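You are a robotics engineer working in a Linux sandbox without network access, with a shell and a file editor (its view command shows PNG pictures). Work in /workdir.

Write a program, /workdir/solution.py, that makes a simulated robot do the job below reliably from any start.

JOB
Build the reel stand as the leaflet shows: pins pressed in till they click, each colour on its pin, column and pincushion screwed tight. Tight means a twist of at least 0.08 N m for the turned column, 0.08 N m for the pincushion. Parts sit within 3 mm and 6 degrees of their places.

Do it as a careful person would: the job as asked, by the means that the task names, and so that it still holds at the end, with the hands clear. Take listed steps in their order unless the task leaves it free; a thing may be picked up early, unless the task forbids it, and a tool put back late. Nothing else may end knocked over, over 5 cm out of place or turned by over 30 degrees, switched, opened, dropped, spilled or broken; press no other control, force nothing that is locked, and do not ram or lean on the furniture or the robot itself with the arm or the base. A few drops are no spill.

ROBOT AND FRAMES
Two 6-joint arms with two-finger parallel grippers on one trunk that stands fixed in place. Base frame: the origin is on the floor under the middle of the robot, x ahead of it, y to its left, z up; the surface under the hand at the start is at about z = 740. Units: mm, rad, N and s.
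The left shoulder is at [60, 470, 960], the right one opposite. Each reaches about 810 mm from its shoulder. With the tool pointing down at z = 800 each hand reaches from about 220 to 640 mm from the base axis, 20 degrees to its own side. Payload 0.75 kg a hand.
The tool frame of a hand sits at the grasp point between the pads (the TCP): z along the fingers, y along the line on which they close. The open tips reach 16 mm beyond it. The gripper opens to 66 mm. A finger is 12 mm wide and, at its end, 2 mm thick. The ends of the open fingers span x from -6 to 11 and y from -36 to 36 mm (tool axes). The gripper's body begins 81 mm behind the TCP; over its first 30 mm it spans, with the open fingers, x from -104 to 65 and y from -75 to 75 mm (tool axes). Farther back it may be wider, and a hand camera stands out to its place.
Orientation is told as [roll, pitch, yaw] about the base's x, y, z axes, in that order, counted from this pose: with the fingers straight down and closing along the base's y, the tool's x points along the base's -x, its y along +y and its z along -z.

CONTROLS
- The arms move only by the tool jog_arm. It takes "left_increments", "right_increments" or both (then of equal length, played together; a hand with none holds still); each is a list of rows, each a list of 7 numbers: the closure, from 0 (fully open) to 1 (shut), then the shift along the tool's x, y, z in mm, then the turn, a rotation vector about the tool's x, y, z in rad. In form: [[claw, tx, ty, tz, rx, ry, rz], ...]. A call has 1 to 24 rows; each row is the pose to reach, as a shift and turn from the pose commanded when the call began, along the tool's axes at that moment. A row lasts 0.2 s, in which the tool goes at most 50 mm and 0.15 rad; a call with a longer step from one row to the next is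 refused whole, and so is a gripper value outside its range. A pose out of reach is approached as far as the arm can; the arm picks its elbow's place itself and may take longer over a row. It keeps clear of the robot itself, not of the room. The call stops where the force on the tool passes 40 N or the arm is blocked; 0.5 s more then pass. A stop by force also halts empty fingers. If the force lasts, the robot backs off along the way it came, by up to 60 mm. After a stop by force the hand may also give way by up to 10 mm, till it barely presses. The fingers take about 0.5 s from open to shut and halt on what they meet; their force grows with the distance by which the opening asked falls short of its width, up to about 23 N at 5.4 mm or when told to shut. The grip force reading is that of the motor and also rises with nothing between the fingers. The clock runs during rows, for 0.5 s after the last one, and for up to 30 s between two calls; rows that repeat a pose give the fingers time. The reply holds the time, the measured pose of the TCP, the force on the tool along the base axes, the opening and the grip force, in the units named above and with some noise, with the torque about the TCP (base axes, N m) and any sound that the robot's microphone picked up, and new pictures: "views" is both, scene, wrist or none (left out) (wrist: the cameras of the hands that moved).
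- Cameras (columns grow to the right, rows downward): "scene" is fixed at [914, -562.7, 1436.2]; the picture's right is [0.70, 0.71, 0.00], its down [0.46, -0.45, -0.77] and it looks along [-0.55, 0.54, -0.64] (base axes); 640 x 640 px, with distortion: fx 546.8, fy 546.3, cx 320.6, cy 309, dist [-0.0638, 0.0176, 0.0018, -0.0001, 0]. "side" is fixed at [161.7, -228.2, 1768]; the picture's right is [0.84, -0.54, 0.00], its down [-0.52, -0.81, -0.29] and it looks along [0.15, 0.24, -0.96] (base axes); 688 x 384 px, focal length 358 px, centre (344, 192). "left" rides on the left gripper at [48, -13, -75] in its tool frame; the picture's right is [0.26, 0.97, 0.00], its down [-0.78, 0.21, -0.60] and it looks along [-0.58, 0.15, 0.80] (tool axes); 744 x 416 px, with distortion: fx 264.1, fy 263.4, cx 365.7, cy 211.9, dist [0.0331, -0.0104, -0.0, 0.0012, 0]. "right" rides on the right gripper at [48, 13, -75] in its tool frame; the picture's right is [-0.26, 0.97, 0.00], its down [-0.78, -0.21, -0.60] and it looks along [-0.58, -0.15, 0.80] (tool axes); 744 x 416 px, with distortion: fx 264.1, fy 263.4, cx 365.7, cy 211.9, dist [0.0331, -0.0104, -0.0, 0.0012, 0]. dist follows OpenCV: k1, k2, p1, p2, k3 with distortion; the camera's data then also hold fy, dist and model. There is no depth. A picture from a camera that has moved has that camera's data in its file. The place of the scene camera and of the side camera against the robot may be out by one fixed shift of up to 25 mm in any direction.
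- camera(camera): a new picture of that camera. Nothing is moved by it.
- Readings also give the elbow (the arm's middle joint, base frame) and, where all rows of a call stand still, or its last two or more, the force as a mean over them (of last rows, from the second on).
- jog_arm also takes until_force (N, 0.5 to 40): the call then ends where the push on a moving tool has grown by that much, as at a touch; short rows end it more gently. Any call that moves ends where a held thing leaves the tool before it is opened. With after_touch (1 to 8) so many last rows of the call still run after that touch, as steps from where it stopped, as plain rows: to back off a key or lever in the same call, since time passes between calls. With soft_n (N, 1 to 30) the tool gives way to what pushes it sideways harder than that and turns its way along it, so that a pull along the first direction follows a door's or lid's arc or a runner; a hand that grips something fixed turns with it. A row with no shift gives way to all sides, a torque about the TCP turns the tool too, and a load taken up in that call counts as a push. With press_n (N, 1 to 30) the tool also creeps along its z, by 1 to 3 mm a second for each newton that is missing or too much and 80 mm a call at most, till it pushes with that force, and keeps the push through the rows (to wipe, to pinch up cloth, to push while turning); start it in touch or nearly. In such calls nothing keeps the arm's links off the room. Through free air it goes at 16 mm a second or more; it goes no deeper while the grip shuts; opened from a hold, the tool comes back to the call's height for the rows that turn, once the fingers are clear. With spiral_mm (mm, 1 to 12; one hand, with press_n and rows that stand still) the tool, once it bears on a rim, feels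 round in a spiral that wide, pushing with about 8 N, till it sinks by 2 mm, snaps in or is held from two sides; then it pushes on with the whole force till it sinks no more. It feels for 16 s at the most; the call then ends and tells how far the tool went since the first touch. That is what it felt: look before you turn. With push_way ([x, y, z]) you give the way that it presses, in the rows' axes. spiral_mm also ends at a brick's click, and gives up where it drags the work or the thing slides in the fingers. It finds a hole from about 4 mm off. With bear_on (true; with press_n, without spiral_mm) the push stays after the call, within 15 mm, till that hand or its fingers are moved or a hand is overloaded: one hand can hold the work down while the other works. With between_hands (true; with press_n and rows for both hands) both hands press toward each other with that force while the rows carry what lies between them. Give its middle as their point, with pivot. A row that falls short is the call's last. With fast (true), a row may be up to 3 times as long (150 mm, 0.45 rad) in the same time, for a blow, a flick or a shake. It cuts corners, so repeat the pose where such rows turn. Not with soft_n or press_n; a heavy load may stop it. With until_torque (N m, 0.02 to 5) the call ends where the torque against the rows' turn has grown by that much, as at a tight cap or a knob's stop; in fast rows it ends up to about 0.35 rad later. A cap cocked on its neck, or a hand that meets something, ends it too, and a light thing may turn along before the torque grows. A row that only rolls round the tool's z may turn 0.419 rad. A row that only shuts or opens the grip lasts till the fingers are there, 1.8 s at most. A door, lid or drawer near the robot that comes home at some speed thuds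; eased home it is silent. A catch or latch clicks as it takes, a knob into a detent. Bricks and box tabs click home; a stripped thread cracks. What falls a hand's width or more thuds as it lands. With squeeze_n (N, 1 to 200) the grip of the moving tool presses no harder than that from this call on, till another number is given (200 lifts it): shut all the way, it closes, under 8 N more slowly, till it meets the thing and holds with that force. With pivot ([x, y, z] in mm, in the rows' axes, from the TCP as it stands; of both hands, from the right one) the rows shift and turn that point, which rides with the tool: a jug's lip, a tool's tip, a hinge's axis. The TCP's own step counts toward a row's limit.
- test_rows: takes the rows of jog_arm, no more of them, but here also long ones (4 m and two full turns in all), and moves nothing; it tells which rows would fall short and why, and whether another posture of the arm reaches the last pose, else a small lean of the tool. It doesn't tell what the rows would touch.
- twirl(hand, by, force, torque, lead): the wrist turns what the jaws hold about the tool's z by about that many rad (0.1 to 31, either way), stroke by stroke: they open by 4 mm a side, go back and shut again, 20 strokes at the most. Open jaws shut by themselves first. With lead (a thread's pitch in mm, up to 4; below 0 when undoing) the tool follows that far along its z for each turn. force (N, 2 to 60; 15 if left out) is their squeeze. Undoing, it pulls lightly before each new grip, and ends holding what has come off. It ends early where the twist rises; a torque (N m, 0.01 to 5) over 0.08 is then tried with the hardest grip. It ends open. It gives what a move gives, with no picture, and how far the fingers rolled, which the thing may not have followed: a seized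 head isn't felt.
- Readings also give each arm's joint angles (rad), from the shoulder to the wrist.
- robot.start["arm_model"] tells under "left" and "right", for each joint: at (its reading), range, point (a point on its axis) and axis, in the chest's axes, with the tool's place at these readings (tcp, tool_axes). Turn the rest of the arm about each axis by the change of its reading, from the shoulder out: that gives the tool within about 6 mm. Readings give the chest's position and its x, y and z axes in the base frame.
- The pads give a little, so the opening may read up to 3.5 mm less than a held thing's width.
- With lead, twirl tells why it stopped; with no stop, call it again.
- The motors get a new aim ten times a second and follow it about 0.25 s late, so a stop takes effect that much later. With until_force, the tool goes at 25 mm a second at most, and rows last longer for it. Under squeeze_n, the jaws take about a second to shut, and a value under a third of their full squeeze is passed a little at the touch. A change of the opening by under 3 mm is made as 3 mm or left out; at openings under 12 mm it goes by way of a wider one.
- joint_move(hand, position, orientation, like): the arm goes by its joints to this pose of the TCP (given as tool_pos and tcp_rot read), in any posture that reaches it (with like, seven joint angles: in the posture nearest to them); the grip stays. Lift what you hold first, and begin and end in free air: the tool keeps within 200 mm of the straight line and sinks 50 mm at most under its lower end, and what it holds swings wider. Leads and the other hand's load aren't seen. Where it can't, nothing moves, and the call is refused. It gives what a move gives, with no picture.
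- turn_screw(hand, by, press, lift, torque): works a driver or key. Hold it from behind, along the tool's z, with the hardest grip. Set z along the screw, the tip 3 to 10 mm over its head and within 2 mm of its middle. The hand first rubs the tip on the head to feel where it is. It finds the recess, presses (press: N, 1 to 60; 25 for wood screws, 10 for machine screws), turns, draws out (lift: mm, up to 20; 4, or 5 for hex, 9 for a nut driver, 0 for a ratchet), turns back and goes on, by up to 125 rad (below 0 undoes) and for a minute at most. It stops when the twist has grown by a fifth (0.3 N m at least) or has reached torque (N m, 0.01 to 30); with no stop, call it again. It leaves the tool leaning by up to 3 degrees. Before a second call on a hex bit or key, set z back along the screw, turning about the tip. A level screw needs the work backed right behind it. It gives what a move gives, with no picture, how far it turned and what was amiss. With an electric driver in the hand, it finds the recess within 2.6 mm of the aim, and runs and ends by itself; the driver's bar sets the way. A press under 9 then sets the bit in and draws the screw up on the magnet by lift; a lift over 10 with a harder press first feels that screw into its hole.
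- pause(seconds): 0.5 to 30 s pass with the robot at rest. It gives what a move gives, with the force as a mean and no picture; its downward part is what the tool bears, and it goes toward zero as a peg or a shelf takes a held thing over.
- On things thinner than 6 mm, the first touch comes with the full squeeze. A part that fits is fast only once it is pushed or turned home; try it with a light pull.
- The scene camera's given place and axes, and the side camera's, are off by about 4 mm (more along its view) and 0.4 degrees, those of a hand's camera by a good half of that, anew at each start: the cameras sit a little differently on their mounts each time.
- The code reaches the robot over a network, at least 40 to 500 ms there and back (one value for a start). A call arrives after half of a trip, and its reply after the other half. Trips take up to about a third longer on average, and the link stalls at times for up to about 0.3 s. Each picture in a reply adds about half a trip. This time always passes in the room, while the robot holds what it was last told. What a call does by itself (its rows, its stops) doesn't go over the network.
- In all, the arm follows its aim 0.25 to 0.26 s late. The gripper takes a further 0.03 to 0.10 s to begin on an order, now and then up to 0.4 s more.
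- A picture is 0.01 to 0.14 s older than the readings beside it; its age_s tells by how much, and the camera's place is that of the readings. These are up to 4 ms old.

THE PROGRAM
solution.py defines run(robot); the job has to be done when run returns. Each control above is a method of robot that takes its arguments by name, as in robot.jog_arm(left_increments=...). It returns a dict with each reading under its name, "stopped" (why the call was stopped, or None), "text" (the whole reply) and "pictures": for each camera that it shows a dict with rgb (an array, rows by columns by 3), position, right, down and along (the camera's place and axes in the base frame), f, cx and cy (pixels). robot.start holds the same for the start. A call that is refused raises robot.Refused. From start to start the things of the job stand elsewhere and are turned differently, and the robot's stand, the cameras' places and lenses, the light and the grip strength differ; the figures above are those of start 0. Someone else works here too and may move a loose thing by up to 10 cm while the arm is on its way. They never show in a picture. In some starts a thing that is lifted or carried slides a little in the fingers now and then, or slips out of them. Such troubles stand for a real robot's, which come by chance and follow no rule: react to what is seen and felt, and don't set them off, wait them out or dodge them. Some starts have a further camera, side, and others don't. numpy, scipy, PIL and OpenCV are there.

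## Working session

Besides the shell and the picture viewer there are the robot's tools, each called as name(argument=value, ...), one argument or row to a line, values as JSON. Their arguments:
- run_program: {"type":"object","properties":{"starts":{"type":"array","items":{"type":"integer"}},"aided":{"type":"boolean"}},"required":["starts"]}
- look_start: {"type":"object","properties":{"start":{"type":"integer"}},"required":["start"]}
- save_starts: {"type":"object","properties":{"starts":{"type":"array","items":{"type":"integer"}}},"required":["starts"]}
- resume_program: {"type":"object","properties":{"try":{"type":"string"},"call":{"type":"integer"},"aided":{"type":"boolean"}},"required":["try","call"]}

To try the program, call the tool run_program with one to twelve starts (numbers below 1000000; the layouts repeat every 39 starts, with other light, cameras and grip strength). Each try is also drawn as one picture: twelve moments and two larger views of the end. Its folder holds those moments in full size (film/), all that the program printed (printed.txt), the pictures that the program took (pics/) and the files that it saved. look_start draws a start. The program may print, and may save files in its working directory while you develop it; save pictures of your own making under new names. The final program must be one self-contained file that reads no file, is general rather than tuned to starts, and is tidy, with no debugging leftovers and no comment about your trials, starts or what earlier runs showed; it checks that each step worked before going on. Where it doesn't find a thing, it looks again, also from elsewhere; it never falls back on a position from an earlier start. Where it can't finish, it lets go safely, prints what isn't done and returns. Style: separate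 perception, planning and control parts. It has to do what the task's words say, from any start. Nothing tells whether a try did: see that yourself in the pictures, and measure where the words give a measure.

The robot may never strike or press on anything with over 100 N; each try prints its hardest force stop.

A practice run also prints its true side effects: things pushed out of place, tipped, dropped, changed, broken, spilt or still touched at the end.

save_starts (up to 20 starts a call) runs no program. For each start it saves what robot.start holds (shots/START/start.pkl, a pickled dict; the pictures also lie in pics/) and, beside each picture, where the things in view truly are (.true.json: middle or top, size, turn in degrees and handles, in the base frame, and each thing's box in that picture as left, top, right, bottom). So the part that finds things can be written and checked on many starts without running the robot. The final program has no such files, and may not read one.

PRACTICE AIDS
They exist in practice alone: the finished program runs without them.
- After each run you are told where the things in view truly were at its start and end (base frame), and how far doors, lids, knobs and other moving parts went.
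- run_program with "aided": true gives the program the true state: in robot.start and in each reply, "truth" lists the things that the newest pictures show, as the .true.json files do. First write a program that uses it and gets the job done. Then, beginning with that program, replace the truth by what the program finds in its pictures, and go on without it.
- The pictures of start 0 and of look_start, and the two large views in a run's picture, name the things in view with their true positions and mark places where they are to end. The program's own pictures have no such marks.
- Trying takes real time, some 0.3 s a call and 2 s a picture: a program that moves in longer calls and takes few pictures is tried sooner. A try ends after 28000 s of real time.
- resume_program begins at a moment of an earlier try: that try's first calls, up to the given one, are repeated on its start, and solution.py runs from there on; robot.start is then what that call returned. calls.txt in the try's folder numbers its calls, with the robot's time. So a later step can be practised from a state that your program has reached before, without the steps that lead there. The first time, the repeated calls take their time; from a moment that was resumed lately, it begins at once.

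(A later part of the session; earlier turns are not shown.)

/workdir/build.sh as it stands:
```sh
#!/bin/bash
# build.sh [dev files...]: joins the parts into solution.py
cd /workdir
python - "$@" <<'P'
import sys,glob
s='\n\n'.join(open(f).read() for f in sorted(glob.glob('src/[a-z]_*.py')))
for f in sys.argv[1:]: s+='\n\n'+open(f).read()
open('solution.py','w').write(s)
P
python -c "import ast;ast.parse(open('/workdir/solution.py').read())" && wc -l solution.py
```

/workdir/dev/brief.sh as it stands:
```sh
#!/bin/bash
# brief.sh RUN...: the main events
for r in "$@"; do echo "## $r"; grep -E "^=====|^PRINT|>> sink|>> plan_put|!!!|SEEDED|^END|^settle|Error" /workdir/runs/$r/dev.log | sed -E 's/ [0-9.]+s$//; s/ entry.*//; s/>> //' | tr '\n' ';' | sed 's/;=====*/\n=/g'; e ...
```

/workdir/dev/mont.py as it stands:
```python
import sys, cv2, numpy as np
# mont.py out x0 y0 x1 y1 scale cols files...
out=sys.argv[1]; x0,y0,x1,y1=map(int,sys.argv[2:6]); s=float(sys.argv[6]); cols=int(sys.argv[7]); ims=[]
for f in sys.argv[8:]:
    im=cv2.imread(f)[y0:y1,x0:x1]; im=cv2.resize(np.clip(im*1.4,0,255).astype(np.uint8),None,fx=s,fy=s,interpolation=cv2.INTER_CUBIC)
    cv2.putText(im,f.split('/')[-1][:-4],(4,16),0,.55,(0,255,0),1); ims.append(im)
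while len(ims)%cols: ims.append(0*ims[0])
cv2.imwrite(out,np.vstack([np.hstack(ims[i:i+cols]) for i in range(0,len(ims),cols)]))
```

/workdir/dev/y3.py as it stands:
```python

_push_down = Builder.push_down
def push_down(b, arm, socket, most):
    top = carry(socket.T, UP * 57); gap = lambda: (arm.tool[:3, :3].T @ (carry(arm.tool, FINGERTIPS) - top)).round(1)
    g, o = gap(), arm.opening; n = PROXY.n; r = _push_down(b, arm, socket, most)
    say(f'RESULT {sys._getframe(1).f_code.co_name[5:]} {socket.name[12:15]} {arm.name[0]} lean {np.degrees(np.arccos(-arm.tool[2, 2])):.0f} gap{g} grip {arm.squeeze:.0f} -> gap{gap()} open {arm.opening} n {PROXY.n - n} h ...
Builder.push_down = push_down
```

View /workdir/v/a.png

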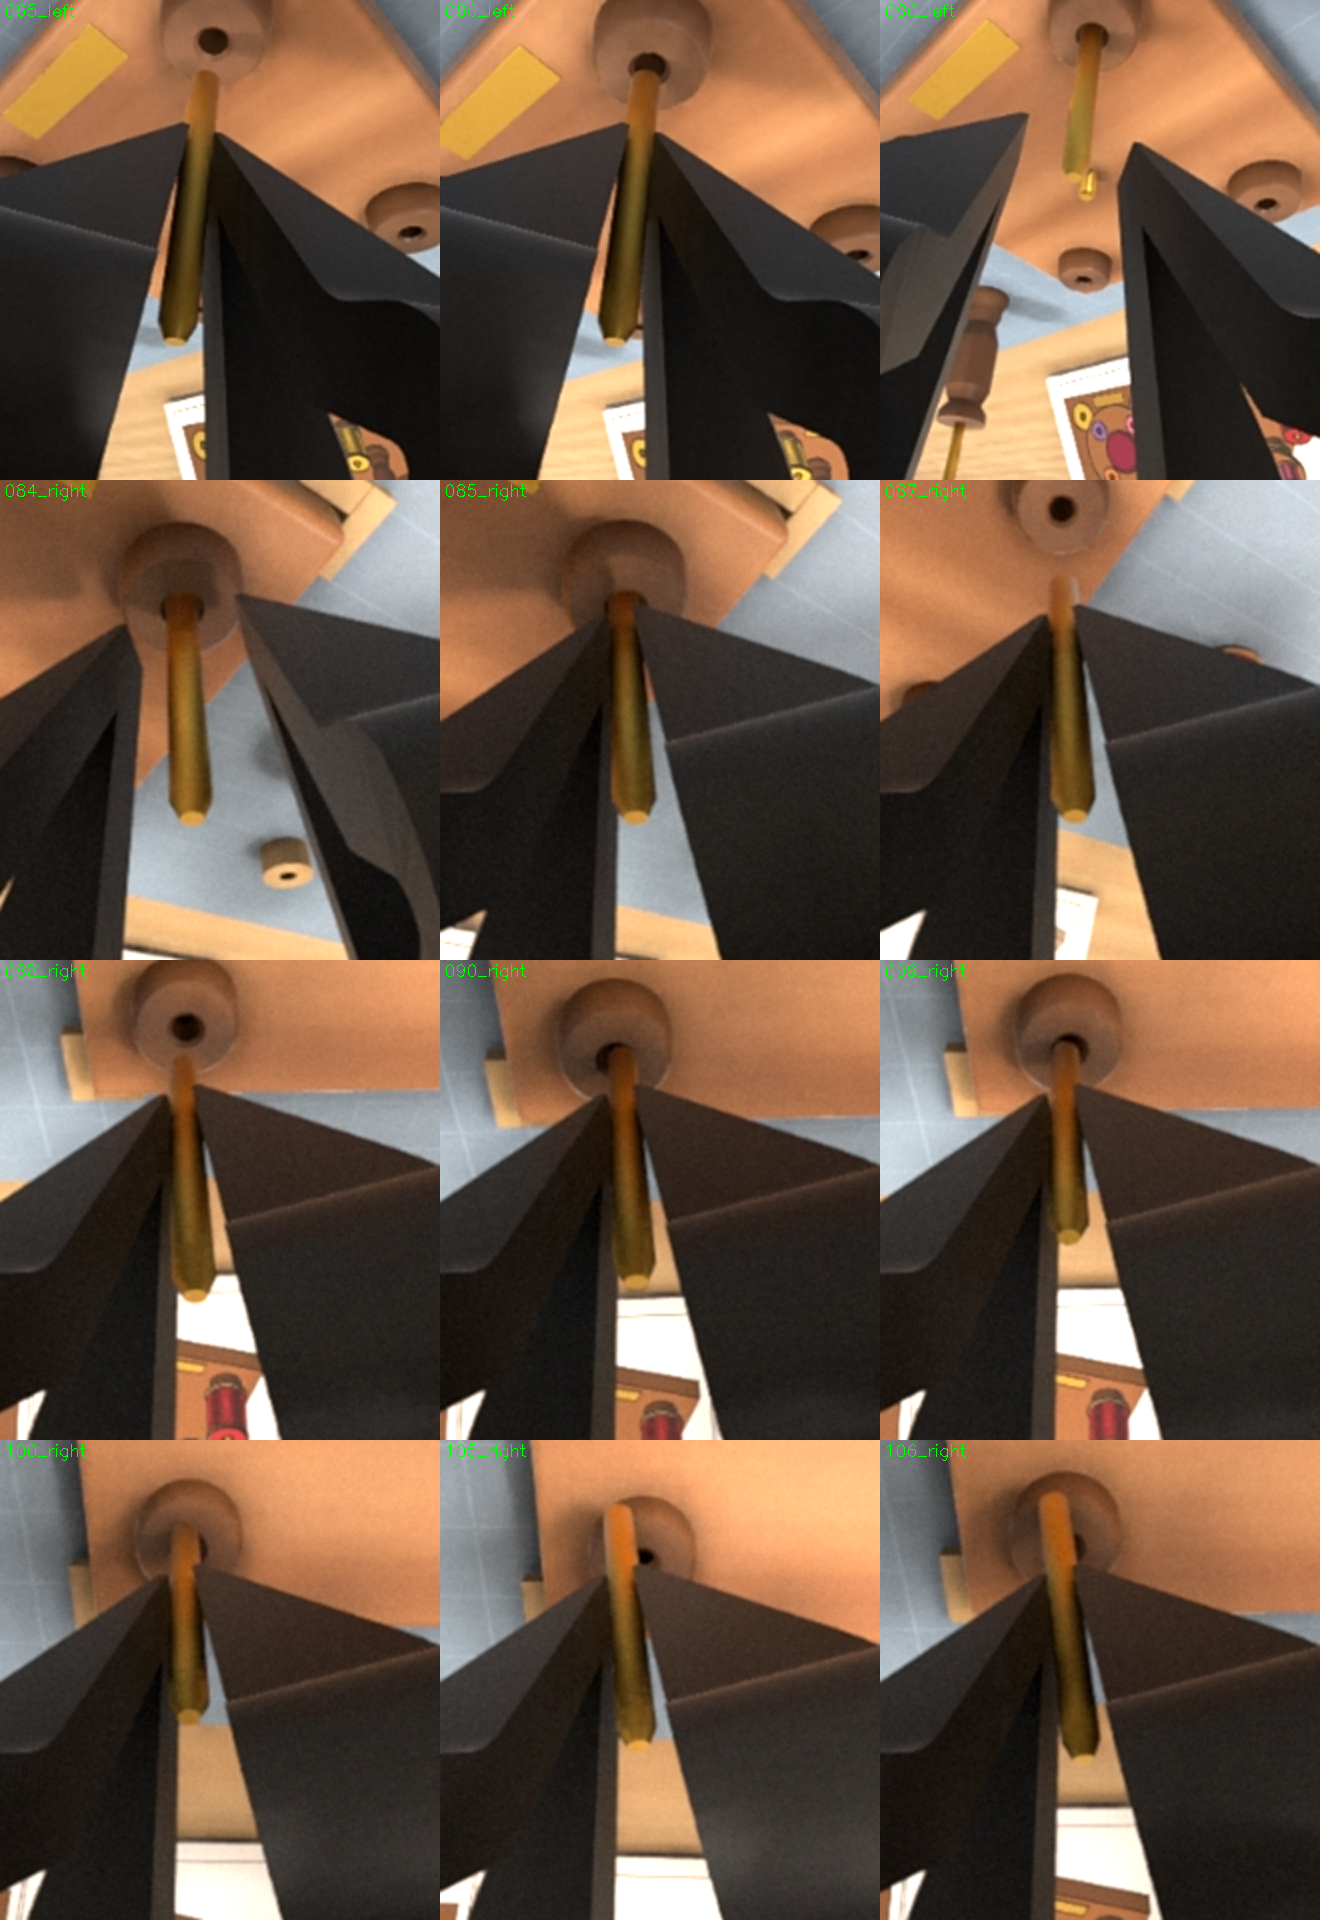

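```bash
cd /workdir; p=runs/035_start328/pics; python dev/mont.py v/a.png 270 60 490 330 1.5 4 $p/096_left.png $p/098_left.png $p/099_left.png $p/101_left.png $p/109_left.png $p/110_left.png $p/118_left.png $p/119_left.png $p/128_left.png $p/132_left.png $p/135_left.png $p/138_left.png;  p=runs/035_start327/pics; python dev/mont.py v/b.png 200 30 560 330 1.2 3 $p/106_right.png $p/118_right.png $p/119_right.png $p/120_right.png $p/121_right.png $p/122_right.png; cat dev/tiny.sh; cat dev/lg.sh; sed -n 150,200p dev/hook.py
```

```text
#!/bin/bash
for r in "$@"; do dev/brief.sh $r | sed -E 's/plan_put cost ([0-9.]+) pitch (-?[0-9]+) arc [0-9]+/P\2/g; s/ cpu[0-9]+//; s/settle [a-z ]+ (-?[0-9.]+)/s\1/g; s/sink [a-z0-9 ]+ miss\[ *-?[0-9.]+ +-?[0-9.]+ +(-?[0-9]+)[.0-9]* *\]/\1/g; s/#[0-9]+ jog_arm !!! None //g; s/pin for the //; s/ reel//; s/PRINT.*/!/; s/ t[0-9]+//; s/=* finding the [a-z]*//; s/= check of the [a-z]*//; s/turn of the //; s/= taking.*//; s/;/ /g; s/s0\.[5-9][0-9] //g' | tr '\n' ' ' | tr -s ' ' | cut -c1-1200; echo; done
#!/bin/bash
# lg.sh RUN 'from' 'to'
sed -n "/$2/,/$3/p" /workdir/runs/$1/dev.log | grep -v '^    \(self\|return\|~\|\^\|step\|hold\|if\|raise\|PIN\|arm\|[a-z]\)\|^  File\|Traceback\|^$\|^<run\|CHECKP\|^   *[~^]\|>> lower' | sed -E 's/ +/ /g; s/\[ /[/g; s/ \]/]/g; s/ \| tier[-0-9.]+ .*//; s/ base\[[^]]*\]//' | cut -c1-200
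    PROXY = Proxy(robot)
    try: (globals().get('experiment') or _run)(PROXY)
    except (Exception, KeyboardInterrupt): say(traceback.format_exc()); builtins.print(traceback.format_exc()[-400:])
    say('END cpu', time.process_time(), 't', PROXY.last['time'])
```

View /workdir/v/a.png

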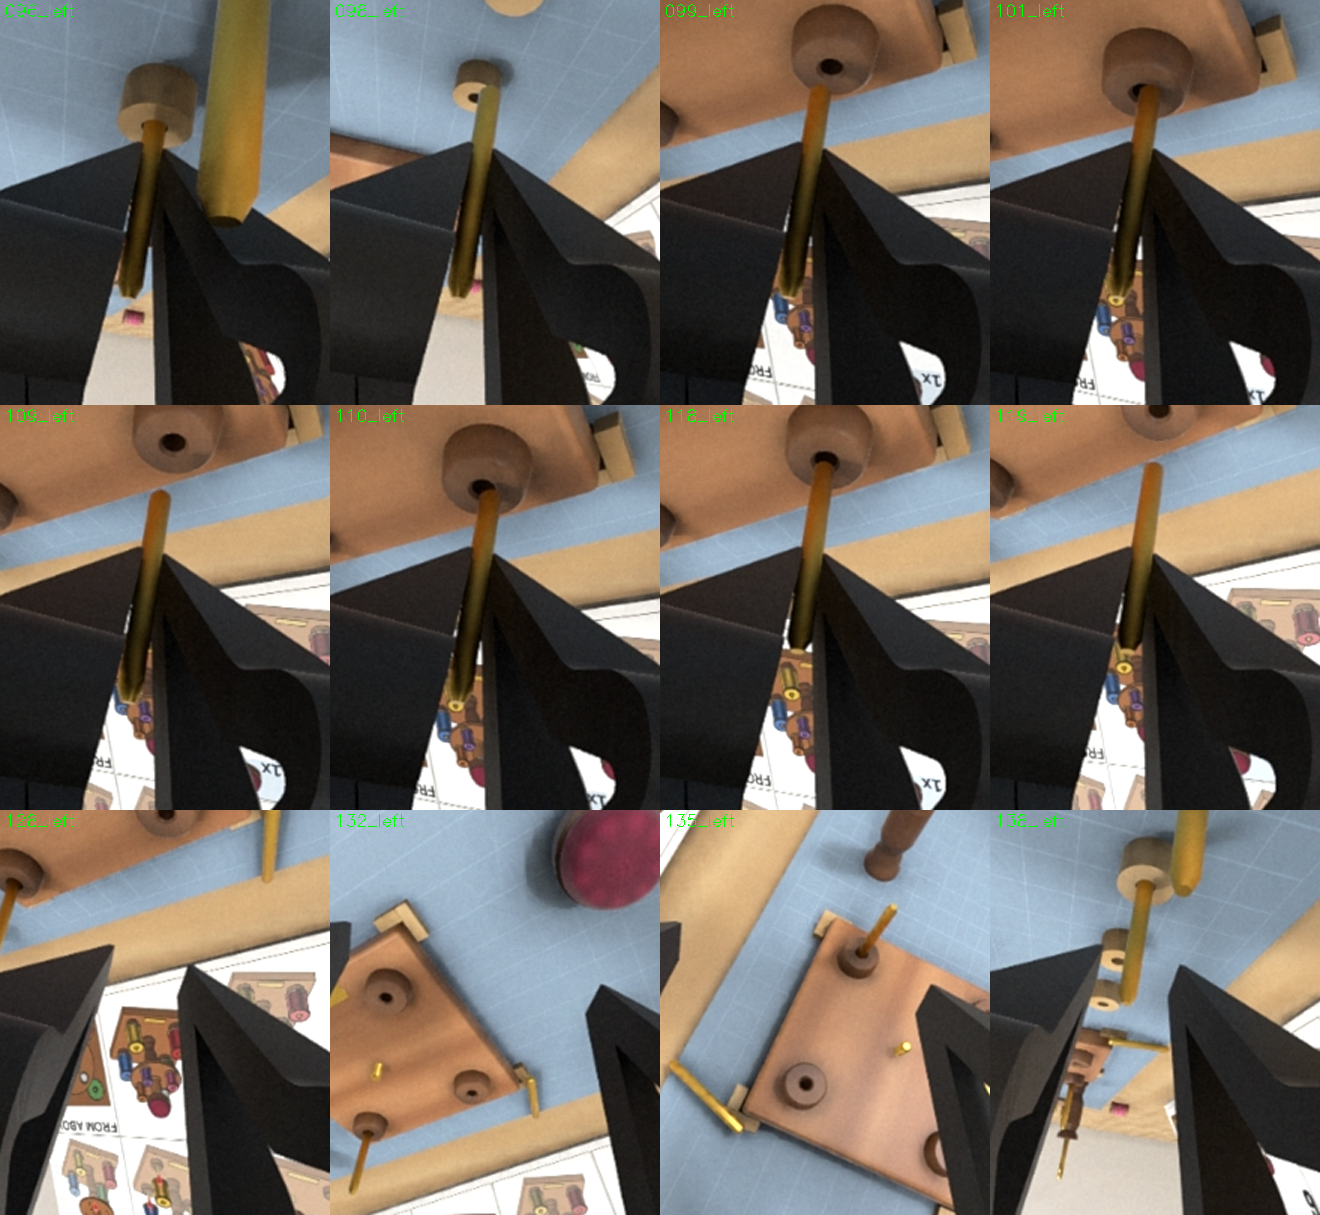

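View /workdir/v/b.png

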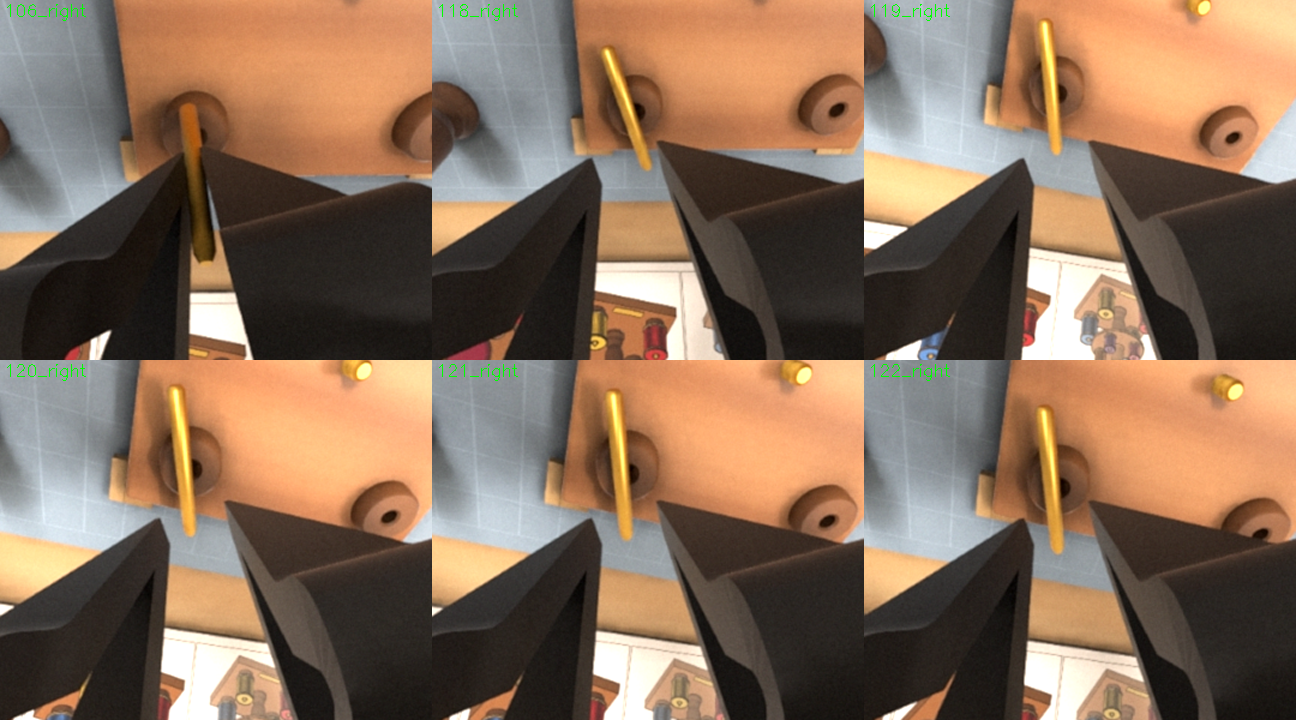

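```bash
cd /workdir; cp solution.py dev/solution_035.py; echo "TIME_CAP = 400" > dev/cap.py; ./build.sh dev/hook.py dev/pinlog.py dev/y3.py dev/cap.py
```

```text
2534 solution.py
```

run_program(
  starts=[327,328],
  aided=true,
)

```text
start 327: the program ran to its end; ended at 406 s after 167 calls; force stops 0; side effects: none; picture: runs/036_start327/film.png
truly, at the start (base frame, mm): large reel middle [484.0, 50.0, 767.0], turned -146.0 degrees; large reel middle [272.0, -100.0, 764.0], turned -61.0 degrees; large reel middle [319.0, -31.0, 767.0], turned -149.0 degrees; large reel middle [506.0, 235.0, 767.0], turned 176.0 degrees; small reel middle [395.0, -432.0, 760.0], turned -40.0 degrees; small reel middle [411.0, -282.0, 760.0], turned 43.0 degrees; small reel middle [358.0, -190.0, 760.0], turned 26.0 degrees; upper tier middle [552.0, -422.0, 765.0], turned -116.0 degrees; silver thimble middle [441.0, -228.0, 757.0], turned 136.0 degrees; reel pin middle [543.0, 225.0, 774.0], turned -90.0 degrees; reel pin middle [543.0, 170.0, 774.0], turned -90.0 degrees; reel pin middle [543.0, 115.0, 774.0], turned -90.0 degrees; reel pin middle [543.0, 60.0, 774.0], turned -90.0 degrees; turned column middle [548.0, -230.0, 807.0], turned -90.0 degrees; pincushion middle [342.0, 57.0, 766.0], turned -124.0 degrees; stand parts board middle [448.0, -90.0, 749.0], turned -90.0 degrees
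truly, at the end (base frame, mm): large reel middle [484.0, 50.0, 767.0], turned -146.0 degrees; large reel middle [272.0, -100.0, 764.0], turned -61.0 degrees; large reel middle [319.0, -31.0, 767.0], turned -149.0 degrees; large reel middle [506.0, 235.0, 767.0], turned 176.0 degrees; small reel middle [395.0, -432.0, 760.0], turned -40.0 degrees; small reel middle [411.0, -282.0, 760.0], turned 43.0 degrees; small reel middle [358.0, -190.0, 760.0], turned 26.0 degrees; upper tier middle [552.0, -422.0, 765.0], turned -116.0 degrees; silver thimble middle [441.0, -228.0, 757.0], turned 136.0 degrees; reel pin middle [543.0, 225.0, 774.0], turned -90.0 degrees; reel pin middle [543.0, 170.0, 774.0], turned -90.0 degrees; reel pin middle [538.0, -45.0, 792.0], turned -179.0 degrees; reel pin middle [538.0, -135.0, 791.0], turned -144.0 degrees; turned column middle [548.0, -230.0, 807.0], turned -90.0 degrees; pincushion middle [342.0, 57.0, 766.0], turned -124.0 degrees; teal stitched napkin middle [636.0, 502.0, 741.0], its own corners [[768.0, 380.0, 741.0], [759.0, 624.0, 742.0], [513.0, 618.0, 741.0], [521.0, 374.0, 743.0]], 100% lying open
pin for the green reel: the pin 3 does not go in
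lf.robot, control)(**arguments))
               ~~~~~~~~~~~~~~~~~~~~~~~~~~~~^^^^^^^^^^^^^
  File "solution.py", line 2372, in call
    if s.last['time'] > globals().get('TIME_CAP', 3000) or os.path.exists('/workdir/STOP'): raise KeyboardInterrupt('cap')
                                                                                            ^^^^^^^^^^^^^^^^^^^^^^^^^^^^^^
KeyboardInterrupt: cap

start 328: the program ran to its end; ended at 402 s after 166 calls; force stops 0; side effects: none; picture: runs/036_start328/film.png
truly, at the start (base frame, mm): large reel middle [320.0, -30.0, 767.0], turned -81.0 degrees; large reel middle [405.0, 177.0, 767.0], turned -13.0 degrees; large reel middle [301.0, 262.0, 767.0], turned 62.0 degrees; large reel middle [291.0, 156.0, 767.0], turned -165.0 degrees; small reel middle [631.0, -388.0, 751.0], turned -94.0 degrees; small reel middle [414.0, -281.0, 760.0], turned -74.0 degrees; small reel middle [313.0, -168.0, 760.0], turned -60.0 degrees; upper tier middle [507.0, -447.0, 765.0], turned 105.0 degrees; silver thimble middle [307.0, -211.0, 757.0], turned 149.0 degrees; reel pin middle [543.0, 225.0, 774.0], turned -90.0 degrees; reel pin middle [543.0, 170.0, 774.0], turned -90.0 degrees; reel pin middle [543.0, 115.0, 774.0], turned -90.0 degrees; reel pin middle [543.0, 60.0, 774.0], turned -90.0 degrees; turned column middle [548.0, -230.0, 807.0], turned -90.0 degrees; pincushion middle [438.0, 82.0, 766.0], turned 176.0 degrees; stand parts board middle [448.0, -90.0, 749.0], turned -90.0 degrees
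truly, at the end (base frame, mm): large reel middle [320.0, -30.0, 767.0], turned -81.0 degrees; large reel middle [405.0, 177.0, 767.0], turned -13.0 degrees; large reel middle [301.0, 262.0, 767.0], turned 62.0 degrees; large reel middle [291.0, 156.0, 767.0], turned -165.0 degrees; small reel middle [631.0, -388.0, 751.0], turned -94.0 degrees; small reel middle [414.0, -281.0, 760.0], turned -74.0 degrees; small reel middle [313.0, -168.0, 760.0], turned -60.0 degrees; upper tier middle [507.0, -447.0, 765.0], turned 105.0 degrees; silver thimble middle [307.0, -211.0, 757.0], turned 149.0 degrees; reel pin middle [448.0, -136.0, 791.0], turned -83.0 degrees; reel pin middle [538.0, -46.0, 791.0], turned -46.0 degrees; reel pin middle [538.0, -136.0, 791.0], turned -135.0 degrees; turned column middle [548.0, -230.0, 807.0], turned -90.0 degrees; pincushion middle [438.0, 82.0, 766.0], turned 176.0 degrees; stand foot middle [493.0, -91.0, 760.0], turned -90.0 degrees; stand parts board middle [448.0, -90.0, 749.0], turned -90.0 degrees
lf.robot, control)(**arguments))
               ~~~~~~~~~~~~~~~~~~~~~~~~~~~~^^^^^^^^^^^^^
  File "solution.py", line 2372, in call
    if s.last['time'] > globals().get('TIME_CAP', 3000) or os.path.exists('/workdir/STOP'): raise KeyboardInterrupt('cap')
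                                                                                            ^^^^^^^^^^^^^^^^^^^^^^^^^^^^^^
KeyboardInterrupt: cap
```

```bash
cd /workdir; dev/lg.sh 036_start327 'pin for the blue' 'END' | grep -v "^#[0-9]* t[0-9]* \(travel\|line\)" | cut -c1-170 | head -230
```

```text
========== pin for the blue reel t38 cpu28
>> plan pin 1 cost 4.6 left pitch 20 to [-44.02 45.81 16.08] 1.0s
>> plan pin 2 cost 4.6 left pitch 20 to [-44.02 45.81 16.08] 1.1s
>> plan pin 3 cost 4.6 left pitch 20 to [-44.02 45.81 16.08] 1.0s
>> plan pin 4 cost 4.8 left pitch 20 to [-44.02 45.81 16.08] 1.0s
>> plan pin 1 cost 4.6 left pitch 20 to [-44.02 45.81 16.08] 1.0s
#15 see l q0.78 n322 tool[0.5 0.6 -0.2]
support pin 1 0.8
#16 t77 approach l err[-0.6 2.4 -2.1] F[-7 6 0] open19.9
#16 see l q0.81 n190 tool[0.1 0. 0.3]
support pin 1 0.8
#17 t80 approach l err[-0.8 1.2 -1.1] F[-6 5 1] open19.9
#17 see l q0.81 n190 tool[-0.1 0.1 -0.3]
support pin 1 0.8
#18 t82 approach l err[0.1 0.3 -0.1] F[-6 5 1] open19.9
#18 see l q0.81 n206 tool[0.2 0. 0.3]
support pin 1 0.8
#19 see l q0.75 n244 tool[-0. -0. -0.1]
#20 t86 pick l err[2.2 -1.7 3.] F[6 -5 -1] open4.7
#21 t88 pick l err[0. 0.3 1.9] F[0 1 -2] open4.7
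#21 see l q0.80 n377 tool[-0.3 -0.5 -0.4] | held err[-0.4 -0.4 0.] tilt 0/0 yaw 0/-90
>> plan_put cost 0.2 pitch 20 arc 0 0.0s
#22 see l q0.85 n500 tool[-0.3 0.1 0.1] | held err[-0.4 -0.3 -0.] tilt 0/0 yaw -15/-105
#23 t93 approach l err[1.2 2.4 -1.1] F[-1 2 1] open4.7
#23 see l q0.82 n477 tool[-0. 0.2 -0.1] | held err[0.5 0.3 -0.] tilt 0/0 yaw -15/-105
#24 t96 approach l err[-0.6 -0.7 0.6] F[-1 1 2] open4.7
#25 t98 approach l err[-1.4 0.4 -2.4] F[-3 5 2] open4.7
#26 t100 approach l err[-0.1 -2.1 2.] F[1 -1 2] open4.7
#27 t102 approach l err[-0.4 0.4 -0.5] F[-1 2 1] open4.7
>> line_up miss[-0.4 0.43 11.08] offset[0. 0.] 0.3s
#28 t104 new l err[-1. 0.6 0.2] F[-2 4 2] open4.7
#29 t105 new l err[-0.7 0.7 -1.] F[-3 4 2] open4.7
#30 t107 new l err[-0.8 0.5 -1.1] F[-2 3 1] open4.7
#31 t109 new l err[-0.5 -0. 1.2] F[0 2 5] open4.7
#32 t110 new l err[-0.4 -0.1 4.1] F[-4 5 6] open4.7
>> sink pin 1 miss[-0.56 -0.03 0.69] entry 8.6 0.0s
>> relax pad[-44.6 42.9 43.7] open 19.9 0.0s
#34 t114 withdraw l err[-0.6 -2.2 1.3] F[5 -6 -1] open19.9
>> plan pin 1 cost 2.1 right pitch 10 to [45.57 -45.23 16.13] 0.8s
#36 see r q0.80 n514 tool[0.5 -0.6 0.2]
support pin 1 0.8
#37 t128 approach r err[-1.1 -1.6 -2.5] F[-4 -4 2] open19.9
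#37 see r q0.75 n579 tool[0.2 -0.2 -0.1]
support pin 1 0.8
#38 t131 approach r err[0.2 1.4 1.9] F[-3 -2 1] open19.9
#38 see r q0.74 n548 tool[0.2 0. -0.1]
support pin 1 0.8
#39 t133 approach r err[1.3 0.5 2.5] F[-1 -2 2] open19.9
#39 see r q0.74 n557 tool[-0.2 -0.1 0.1]
support pin 1 0.8
#40 t136 approach r err[-1.4 -0.7 -2.7] F[-5 -5 1] open19.9
#40 see r q0.76 n570 tool[-0.1 -0.1 0.3]
support pin 1 0.8
#41 see r q0.75 n445 tool[0. 0.3 -0.3]
#42 t139 pick r err[-0.5 -0.3 -1.2] F[0 1 -2] open4.7
#43 t141 pick r err[-0.9 -0.8 -1.5] F[1 1 -3] open4.7
#43 see r q0.79 n412 tool[-0. 0.1 0.1] | held err[0.6 0. -1.2] tilt 0/0 yaw -15/-105
REFIT track_load pin 1 d[0. -0. 1.2] [0.1 0.1 -0.] err[0.6 -0. -0.] tilt 0/0 yaw -15/-105
>> plan_put cost 0.2 pitch 9 arc 0 0.0s
#44 see r q0.80 n316 tool[-0.1 0.2 -0.3] | held err[-0.3 -0.3 -0.3] tilt 0/0 yaw -45/-135
#45 t147 approach r err[0.2 1.4 0.8] F[1 1 2] open4.7
#45 see r q0.79 n302 tool[-0.1 -0.1 0.1] | held err[-0. 0.5 0.] tilt 0/0 yaw -45/-135
#46 t149 approach r err[-0.2 -0.7 -0.4] F[0 1 2] open4.7
#47 t151 approach r err[-0.1 0. -0.3] F[1 1 1] open4.7
>> line_up miss[-0.13 -0.01 11.33] offset[0. 0.] 0.3s
#48 t153 new r err[-0.1 -0.4 -0.3] F[-2 0 1] open4.7
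#49 t154 new r err[-0.2 -0.5 -0.2] F[2 2 2] open4.7
#50 t156 new r err[-0.1 -0.5 0.] F[-1 0 1] open4.7
#51 t158 new r err[0.1 -0.5 1.4] F[-2 0 4] open4.7
#52 t159 new r err[0.6 -0.2 4.2] F[-2 -1 6] open4.7
>> sink pin 1 miss[0.07 -0.55 0.82] entry 8.6 0.0s
>> relax pad[43.9 -45.4 38.6] open 19.9 0.0s
#54 t163 withdraw r err[-0.2 -1.2 -0.7] F[6 4 -2] open19.9
#54 see r q0.78 n416 tool[-0. 0.1 0.1]
#54 see r q0.78 n416 tool[-0. 0. -0.]
support pin 1 0.8
PRESS right top[44.8 -44.8 73.1] z[0.08 0.04 -1.] y[-0.5 0.87 0.] cost 0.2
#55 see r q0.71 n382 tool[-0.1 0. -0.5]
support pin 1 0.8
#56 t168 approach r err[0.5 0.2 -2.2] F[3 3 0] open19.9
#56 see r q0.64 n345 tool[0.6 0.4 0.4]
#57 t170 approach r err[-2. -1.1 -1.1] F[-6 -5 1] open19.9
#57 see r q0.64 n334 tool[-0.3 -0.1 -0.2]
#58 t173 approach r err[-1.9 0.4 0.3] F[-7 -4 0] open19.9
#58 see r q0.66 n345 tool[0.1 -0.1 0.1]
#59 t175 approach r err[0.5 -0.3 1.4] F[-5 -3 1] open19.9
#59 see r q0.63 n352 tool[-0. 0.1 -0.]
#61 push -10 tips[45.7 -44.5 60.9] F[3 2 8]
#62 push -13 tips[44.2 -45.4 60.6] F[0 0 10]
RESULT in_grip blu r lean 5 gap[0.6 -0.5 11.8] grip 22 -> gap[1.8 -0.4 12.4] open 4.7 n 2 held True click False
>> relax pad[45.2 -45.3 67.] open 19.9 0.0s
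#64 t183 push_in_grip r err[-0.8 -1.1 -1.6] F[0 -1 -2] open19.9
PRESS right top[44.7 -44.7 73.1] z[0.08 0.04 -1.] y[-0.86 -0.5 -0.09] cost 0.2
#65 see r q0.67 n426 tool[-0.6 -0.1 -0.]
support pin 1 0.8
#66 t189 approach r err[-0.2 0.7 0.8] F[1 0 1] open1.6
#67 t191 new r err[1.3 0.6 -0.2] F[4 4 7] open1.6
#68 t193 new r err[2.3 0.9 2.9] F[5 4 7] open1.6
#69 t195 approach r err[-2.1 -1.2 -2.7] F[-3 -3 0] open1.6
#70 t197 approach r err[0.6 0.6 2.5] F[1 1 1] open1.6
#71 t199 new r err[0.2 -0.8 0.5] F[-3 -2 3] open1.6
#72 t200 new r err[1.8 0.5 3.3] F[0 0 6] open1.6
#73 t203 approach r err[0.3 -0.2 -1.8] F[-2 -2 1] open1.6
#74 t204 new r err[1.3 -0.2 0.3] F[3 1 3] open1.6
#75 t206 new r err[2.4 0.8 3.1] F[3 4 6] open1.6
#76 t208 approach r err[0.1 -0.5 -1.2] F[-3 -2 1] open1.6
#77 t210 new r err[0.6 -0.7 1.] F[1 1 1] open1.6
#78 t212 new r err[1.2 -0.1 3.2] F[-1 0 5] open1.6
#79 push -10 tips[46.8 -44.2 74.1] F[3 3 10]
#80 push -13 tips[44.3 -46.1 73.9] F[-1 -1 12]
#81 jog_arm !!! None snap
#81 push -16 tips[45.3 -44.7 73.] F[3 3 15]
RESULT on_top blu r lean 5 gap[0.7 -1.2 -1.1] grip 0 -> gap[1.1 0.2 0.1] open 1.2 n 3 held True click True
>> relax pad[44.9 -44.8 79.4] open 20.3 0.0s
#83 t219 push_on_top r err[-0.7 -1.4 -1.5] F[0 0 -2] open20.3
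========== pin for the green reel t219 cpu38
>> plan pin 2 cost 3.5 left pitch 35 to [44.69 46.31 16.03] 0.5s
>> plan pin 3 cost 3.5 left pitch 35 to [44.69 46.31 16.03] 0.4s
>> plan pin 4 cost 4.1 left pitch 35 to [44.69 46.31 16.03] 0.4s
>> plan pin 3 cost 3.5 left pitch 35 to [44.69 46.31 16.03] 0.5s
#85 see l q0.99 n208 tool[-0.6 0.7 0.1]
support pin 3 0.8
#86 t234 approach l err[-2. -1.5 -2.] F[-3 3 1] open19.9
#86 see l q0.91 n181 tool[0.4 0. 0.3]
support pin 3 0.8
#87 t236 approach l err[-0.3 1.2 -1.1] F[-5 5 1] open19.9
#87 see l q0.89 n189 tool[-0.1 -0. 0.]
support pin 3 0.8
#88 t238 approach l err[-0.1 0.2 -0.6] F[-4 6 1] open19.9
#88 see l q0.90 n191 tool[-0.2 0.1 -0.1]
support pin 3 0.8
#89 see l q0.95 n218 tool[0.3 -0.3 -0.2]
#90 t242 pick l err[-1. 1.2 -0.9] F[0 -2 -2] open4.7
#91 t244 pick l err[-0.4 0.9 -0.5] F[2 -1 -3] open4.7
#91 see l q0.98 n193 tool[-0.1 0.2 -0.3] | held err[-0.5 -0. -0.3] tilt 0/0 yaw -0/-90
>> plan_put cost 0.8 pitch 35 arc 0 0.0s
#92 see l q0.80 n361 tool[-0.2 0.1 0.3] | held err[-0.8 0.7 0.1] tilt 0/0 yaw -75/-164
#93 t251 approach l err[-0.2 1.5 -2.] F[-6 8 1] open4.7
#93 see l q0.77 n358 tool[0.2 -0.1 -0.1] | held err[-0. 0.2 0.] tilt 1/1 yaw -75/-164
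#94 t254 approach l err[0.7 -1.9 -0.8] F[3 -3 0] open4.7
#95 t256 approach l err[-1.5 1.8 -1.9] F[-6 6 2] open4.7
#96 t258 approach l err[0.6 0.8 0.5] F[-2 3 1] open4.7
#97 t260 approach l err[0.6 -0.2 2.3] F[-3 3 1] open4.7
>> line_up miss[0.76 -0.22 13.91] offset[0. 0.] 0.3s
#98 t262 new l err[0. -0.7 1.3] F[1 -2 1] open4.7
#99 t263 new l err[0.4 -0.8 4.1] F[-3 3 5] open4.7
>> sink pin 3 miss[0.27 -0.92 9.71] entry 8.6 0.0s
#100 t266 put l err[1.3 -2. 4.7] F[6 -7 -4] open4.7
#100 see l q0.84 n391 tool[-0.3 0.1 0.2] | held err[-0.9 -0.1 -0.] tilt 1/1 yaw -75/-164
#101 t268 approach l err[-1.5 -0.2 -1.7] F[-6 5 1] open4.7
#101 see l q0.77 n363 tool[0.4 0.1 0.] | held err[-0.2 0.5 -0.6] tilt 0/0 yaw -75/-165
#102 t270 approach l err[-1.5 1.3 -1.5] F[-5 7 1] open4.7
#103 t272 approach l err[0.4 -0.9 1.8] F[-4 4 1] open4.7
#104 t275 approach l err[0.8 0.1 -0.5] F[-2 2 1] open4.7
>> line_up miss[0.82 0.86 11.14] offset[-0.14 0.86] 0.3s
#105 t276 new l err[0.5 -0.3 0.7] F[0 -1 1] open4.7
#106 t278 new l err[0.5 -0.5 3.2] F[-7 7 4] open4.7
>> sink pin 3 miss[0.52 0.43 8.82] entry 8.6 0.0s
#107 t280 put l err[0.1 2.1 -1.1] F[0 0 -3] open4.7
#107 see l q0.83 n374 tool[-0.2 -0.4 -0.3] | held err[-0.1 0.6 -0.3] tilt 0/0 yaw -75/-165
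#108 t283 approach l err[1.3 -0.2 0.3] F[-3 3 1] open4.7
#108 see l q0.78 n360 tool[0.1 0.3 0.1] | held err[-0.5 0.4 -0.5] tilt 0/0 yaw -75/-164
#109 t285 approach l err[-0.4 1.5 -1.8] F[-6 7 0] open4.7
#110 t287 approach l err[-0.2 0.3 -0.9] F[-6 7 0] open4.7
#111 t289 approach l err[-0.2 0.5 -1.4] F[-7 6 1] open4.7
>> line_up miss[-1.23 1.21 10.21] offset[-1. 0.64] 0.3s
#112 t291 new l err[0.2 -1. 1.1] F[3 -3 0] open4.7
#113 t293 new l err[0. -0.7 3.2] F[-2 3 2] open4.7
>> sink pin 3 miss[-0.65 -0.54 8.79] entry 8.6 0.0s
#114 t295 put l err[-0.4 0.2 -0.3] F[0 0 -3] open4.7
#114 see l q0.83 n372 tool[-0.4 -0.1 -0.1] | held err[-0.7 -0.1 -0.3] tilt 0/0 yaw -75/-164
#115 t297 approach l err[0.1 -0.3 2.4] F[-4 6 0] open4.7
#115 see l q0.79 n362 tool[0.2 0.1 -0.] | held err[-0.6 -0.2 -0.4] tilt 0/0 yaw -74/-164
#116 t300 approach l err[-0.5 1.3 0.3] F[-6 6 2] open4.7
#117 t302 approach l err[-0.6 -0.4 -1.6] F[-6 7 1] open4.7
#118 t304 approach l err[0.6 0.1 0.7] F[-4 4 1] open4.7
>> line_up miss[-0.31 1.63 12.34] offset[-0.97 1.41] 0.3s
#119 t306 new l err[-0. -1.8 1.8] F[0 -2 1] open4.7
#120 t307 new l err[0.5 -1.8 3.2] F[-2 4 3] open4.7
#121 t309 new l err[0.7 -1.9 6.1] F[-2 1 4] open4.7
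>> sink pin 3 miss[-0.22 -0.6 8.72] entry 8.6 0.0s
#122 t311 put l err[-0.3 -0.1 0.7] F[0 0 -2] open4.7
#122 see l q0.83 n368 tool[-0.2 -0.1 0.2] | held err[-0.5 0.6 0.] tilt 0/0 yaw -75/-164
#123 t313 approach l err[0.2 0.9 -0.8] F[-5 6 2] open4.7
#123 see l q0.77 n359 tool[0.2 0.2 0.2] | held err[-0.8 0. -0.5] tilt 0/0 yaw -75/-164
#124 t316 approach l err[0.1 0.9 -0.6] F[-6 6 2] open4.7
#125 t318 approach l err[1.8 -1.4 6.4] F[1 0 1] open4.7
#126 t320 approach l err[-1. 0.8 -1.6] F[-6 7 1] open4.7
#127 t322 approach l err[0.5 -0.2 0.5] F[-4 5 1] open4.7
>> line_up miss[-0.49 1.88 12.08] offset[-1.16 2.21] 0.3s
#128 t324 new l err[0.3 -0.4 1.2] F[0 1 1] open4.7
#129 t325 new l err[0.6 -0.7 3.4] F[-3 3 3] open4.7
>> sink pin 3 miss[-0.65 1.57 8.99] entry 8.6 0.0s
#130 t327 put l err[-0.7 0.2 -1.5] F[0 0 -3] open4.7
#130 see l q0.82 n367 tool[-0. -0.3 -0.3] | held err[-0.6 0.7 0.4] tilt 0/1 yaw -74/-164
#131 t330 approach l err[0.4 -1. 1.3] F[-2 2 2] open4.7
#131 see l q0.78 n360 tool[0.1 0.2 0.1] | held err[-0.8 0.4 -0.4] tilt 0/0 yaw -75/-164
#132 t332 approach l err[-0.3 0.4 -1.8] F[-6 6 2] open4.7
#133 t334 approach l err[-0.6 -0.9 -0.9] F[-7 6 1] open4.7
#134 t336 approach l err[0.5 -0.2 0.7] F[-2 4 1] open4.7
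>> line_up miss[-0.75 1.29 12.31] offset[-1.34 1.62] 0.3s
#135 t338 new l err[0.6 -0.2 1.] F[-5 6 2] open4.7
#136 t340 new l err[0.9 -0.7 3.2] F[1 0 2] open4.7
>> sink pin 3 miss[-0.62 1.36 8.84] entry 8.6 0.0s
#137 t342 put l err[-1.1 1.4 -0.9] F[0 0 -2] open4.7
#137 see l q0.82 n372 tool[-0.2 -0.1 -0.1] | held err[-0.2 0. 0.2] tilt 0/1 yaw -74/-164
#138 t344 approach l err[0.4 0.4 0.2] F[-4 3 2] open4.7
#138 see l q0.77 n359 tool[0. 0.2 0.2] | held err[0. -0. -0.4] tilt 0/1 yaw -75/-164
#139 t347 approach l err[1.4 -2.1 4.] F[0 -1 1] open4.7
#140 t349 approach l err[-1.3 0.2 -1.9] F[-6 5 1] open4.7
#141 t351 approach l err[-1. 1.3 -1.7] F[-6 6 1] open4.7
#142 t353 approach l err[-0.2 0.1 1.1] F[-2 2 1] open4.7
>> line_up miss[0.33 0.73 12.73] offset[0.57 0.64] 0.3s
#143 t355 new l err[0.9 0.4 1.9] F[0 1 2] open4.7
#144 t356 new l err[1. -0.2 4.2] F[-6 8 4] open4.7
>> sink pin 3 miss[1.63 1.05 9.77] entry 8.6 0.0s
#145 t358 put l err[0.7 0.5 2.2] F[4 -4 -3] open4.7
#145 see l q0.82 n378 tool[-0.1 -0.3 -0.] | held err[-0.2 -0.1 0.3] tilt 0/0 yaw -74/-164
#146 t361 approach l err[1. -1.4 0.6] F[2 -2 1] open4.7
#146 see l q0.78 n366 tool[-0.1 -0. -0.1] | held err[-0.8 -0. -0.3] tilt 0/0 yaw -74/-164
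#147 t363 approach l err[-1.6 1.6 -0.9] F[-5 6 2] open4.7
#148 t365 approach l err[0. -1.4 -1.4] F[3 -2 0] open4.7
#149 t368 approach l err[0.1 2. -1.5] F[-6 7 1] open4.7
#150 t370 approach l err[0.4 1.4 0.3] F[-4 6 1] open4.7
>> line_up miss[0.79 1.21 11.88] offset[0.36 -0.28] 0.3s
#151 t371 new l err[1.1 0. 1.8] F[-2 2 1] open4.7
#152 t373 new l err[1.3 -0.3 4.3] F[-6 6 4] open4.7
>> sink pin 3 miss[1.55 -0.33 9.87] entry 8.6 0.0s
#153 t375 put l err[1.2 -0.4 3.6] F[4 -4 -3] open4.7
#153 see l q0.83 n388 tool[0. -0.1 0.1] | held err[-0.6 0.3 -0.1] tilt 0/0 yaw -74/-164
```

```bash
cd /workdir; cat dev/replay.py; ls runs/036_start327; ls -d runs/0[23]*/see | wc -l
```

```text
exec(open('/workdir/dev/common.py').read())
class Mock(Arm):
    def __init__(s): pass
CALLS={}
def calls_of(run):
    if run not in CALLS: CALLS[run]={c[0]:c[3] for c in stream(f'/workdir/runs/{run}/calls.pkl')}
    return CALLS[run]
PICS={}
def load_see(run,n,tag=''):
    calls=calls_of(run); run=f'/workdir/runs/{run}'
    d=pickle.load(open(f'{run}/see/{n:04d}{tag}.pkl','rb')); sc=Scene()
    by={x.name:x for x in [sc.base,sc.easel]+sc.parts}
    for k,(T,cov) in d['poses'].items(): by[k].T,by[k].cov=T,cov
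    sc.holders={by[k]:by[h[0] if isinstance(h,tuple) else h] for k,h in d.get('fitted',{}).items()}; sc.by=by
    a=Mock(); a.calibration=Calibration.__new__(Calibration); a.calibration.__dict__=d['cal']
    a.q,a.opening,a.name,a.in_hand,a.load=d['q'],d['opening'],d['name'],d['in_hand'],by.get(d['load'])
    a.claw=d.get('claw',1 if a.load else .5)
    if n in calls: a.q=readq(calls[n],a.name); a.truth=calls[n].get('truth')
    if run not in PICS: PICS[run]=[(f,json.load(open(f))['position']) for f in sorted(glob.glob(f'{run}/pics/*.json')) if not f.endswith('true.json')]
    fs=[f for f,p in PICS[run] if f.endswith(a.name+'.json') and np.allclose(p,d['shot']['position'],atol=.06)]
    f=fs[0].replace('.json','.png')
    a.reply=dict(pictures={a.name:dict(d['shot'],rgb=cv2.imread(f)[...,::-1].copy())})
    return sc,a,{by[k]:c for k,c in d['free'].items()}
def sees(run): return sorted({int(os.path.basename(f)[:4]) for f in glob.glob(f'/workdir/runs/{run}/see/*.pkl')})
def overlay(picture,bodies,z=2,box=None,gain=1.3,dots=True,**k):
    im=cv2.resize(np.clip(picture.rgb*gain,0,255).astype(np.uint8)[...,::-1],None,fx=z,fy=z,interpolation=cv2.INTER_CUBIC)
    if dots:
        for u,v in Edges(picture,bodies,**k).uv: cv2.circle(im,(int((z*u+(z-1)/2)*16),int((z*v+(z-1)/2)*16)),14,(0,255,0),-1,cv2.LINE_AA,4)
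    return im if box is None else im[max(box[1],0)*z:box[3]*z,max(box[0],0)*z:box[2]*z]
def rendered(picture,bodies,z,box,gain=1.3):
    uv=picture.grid(1/z,box[:2],box[2:]); return np.clip(picture.render(bodies,uv)[2][...,::-1]*gain,0,255).astype(np.uint8)
calls.pkl
calls.txt
dev.log
film
film.png
moves.pkl
pics
printed.txt
see
solution.py
state
survey.pkl
59
```

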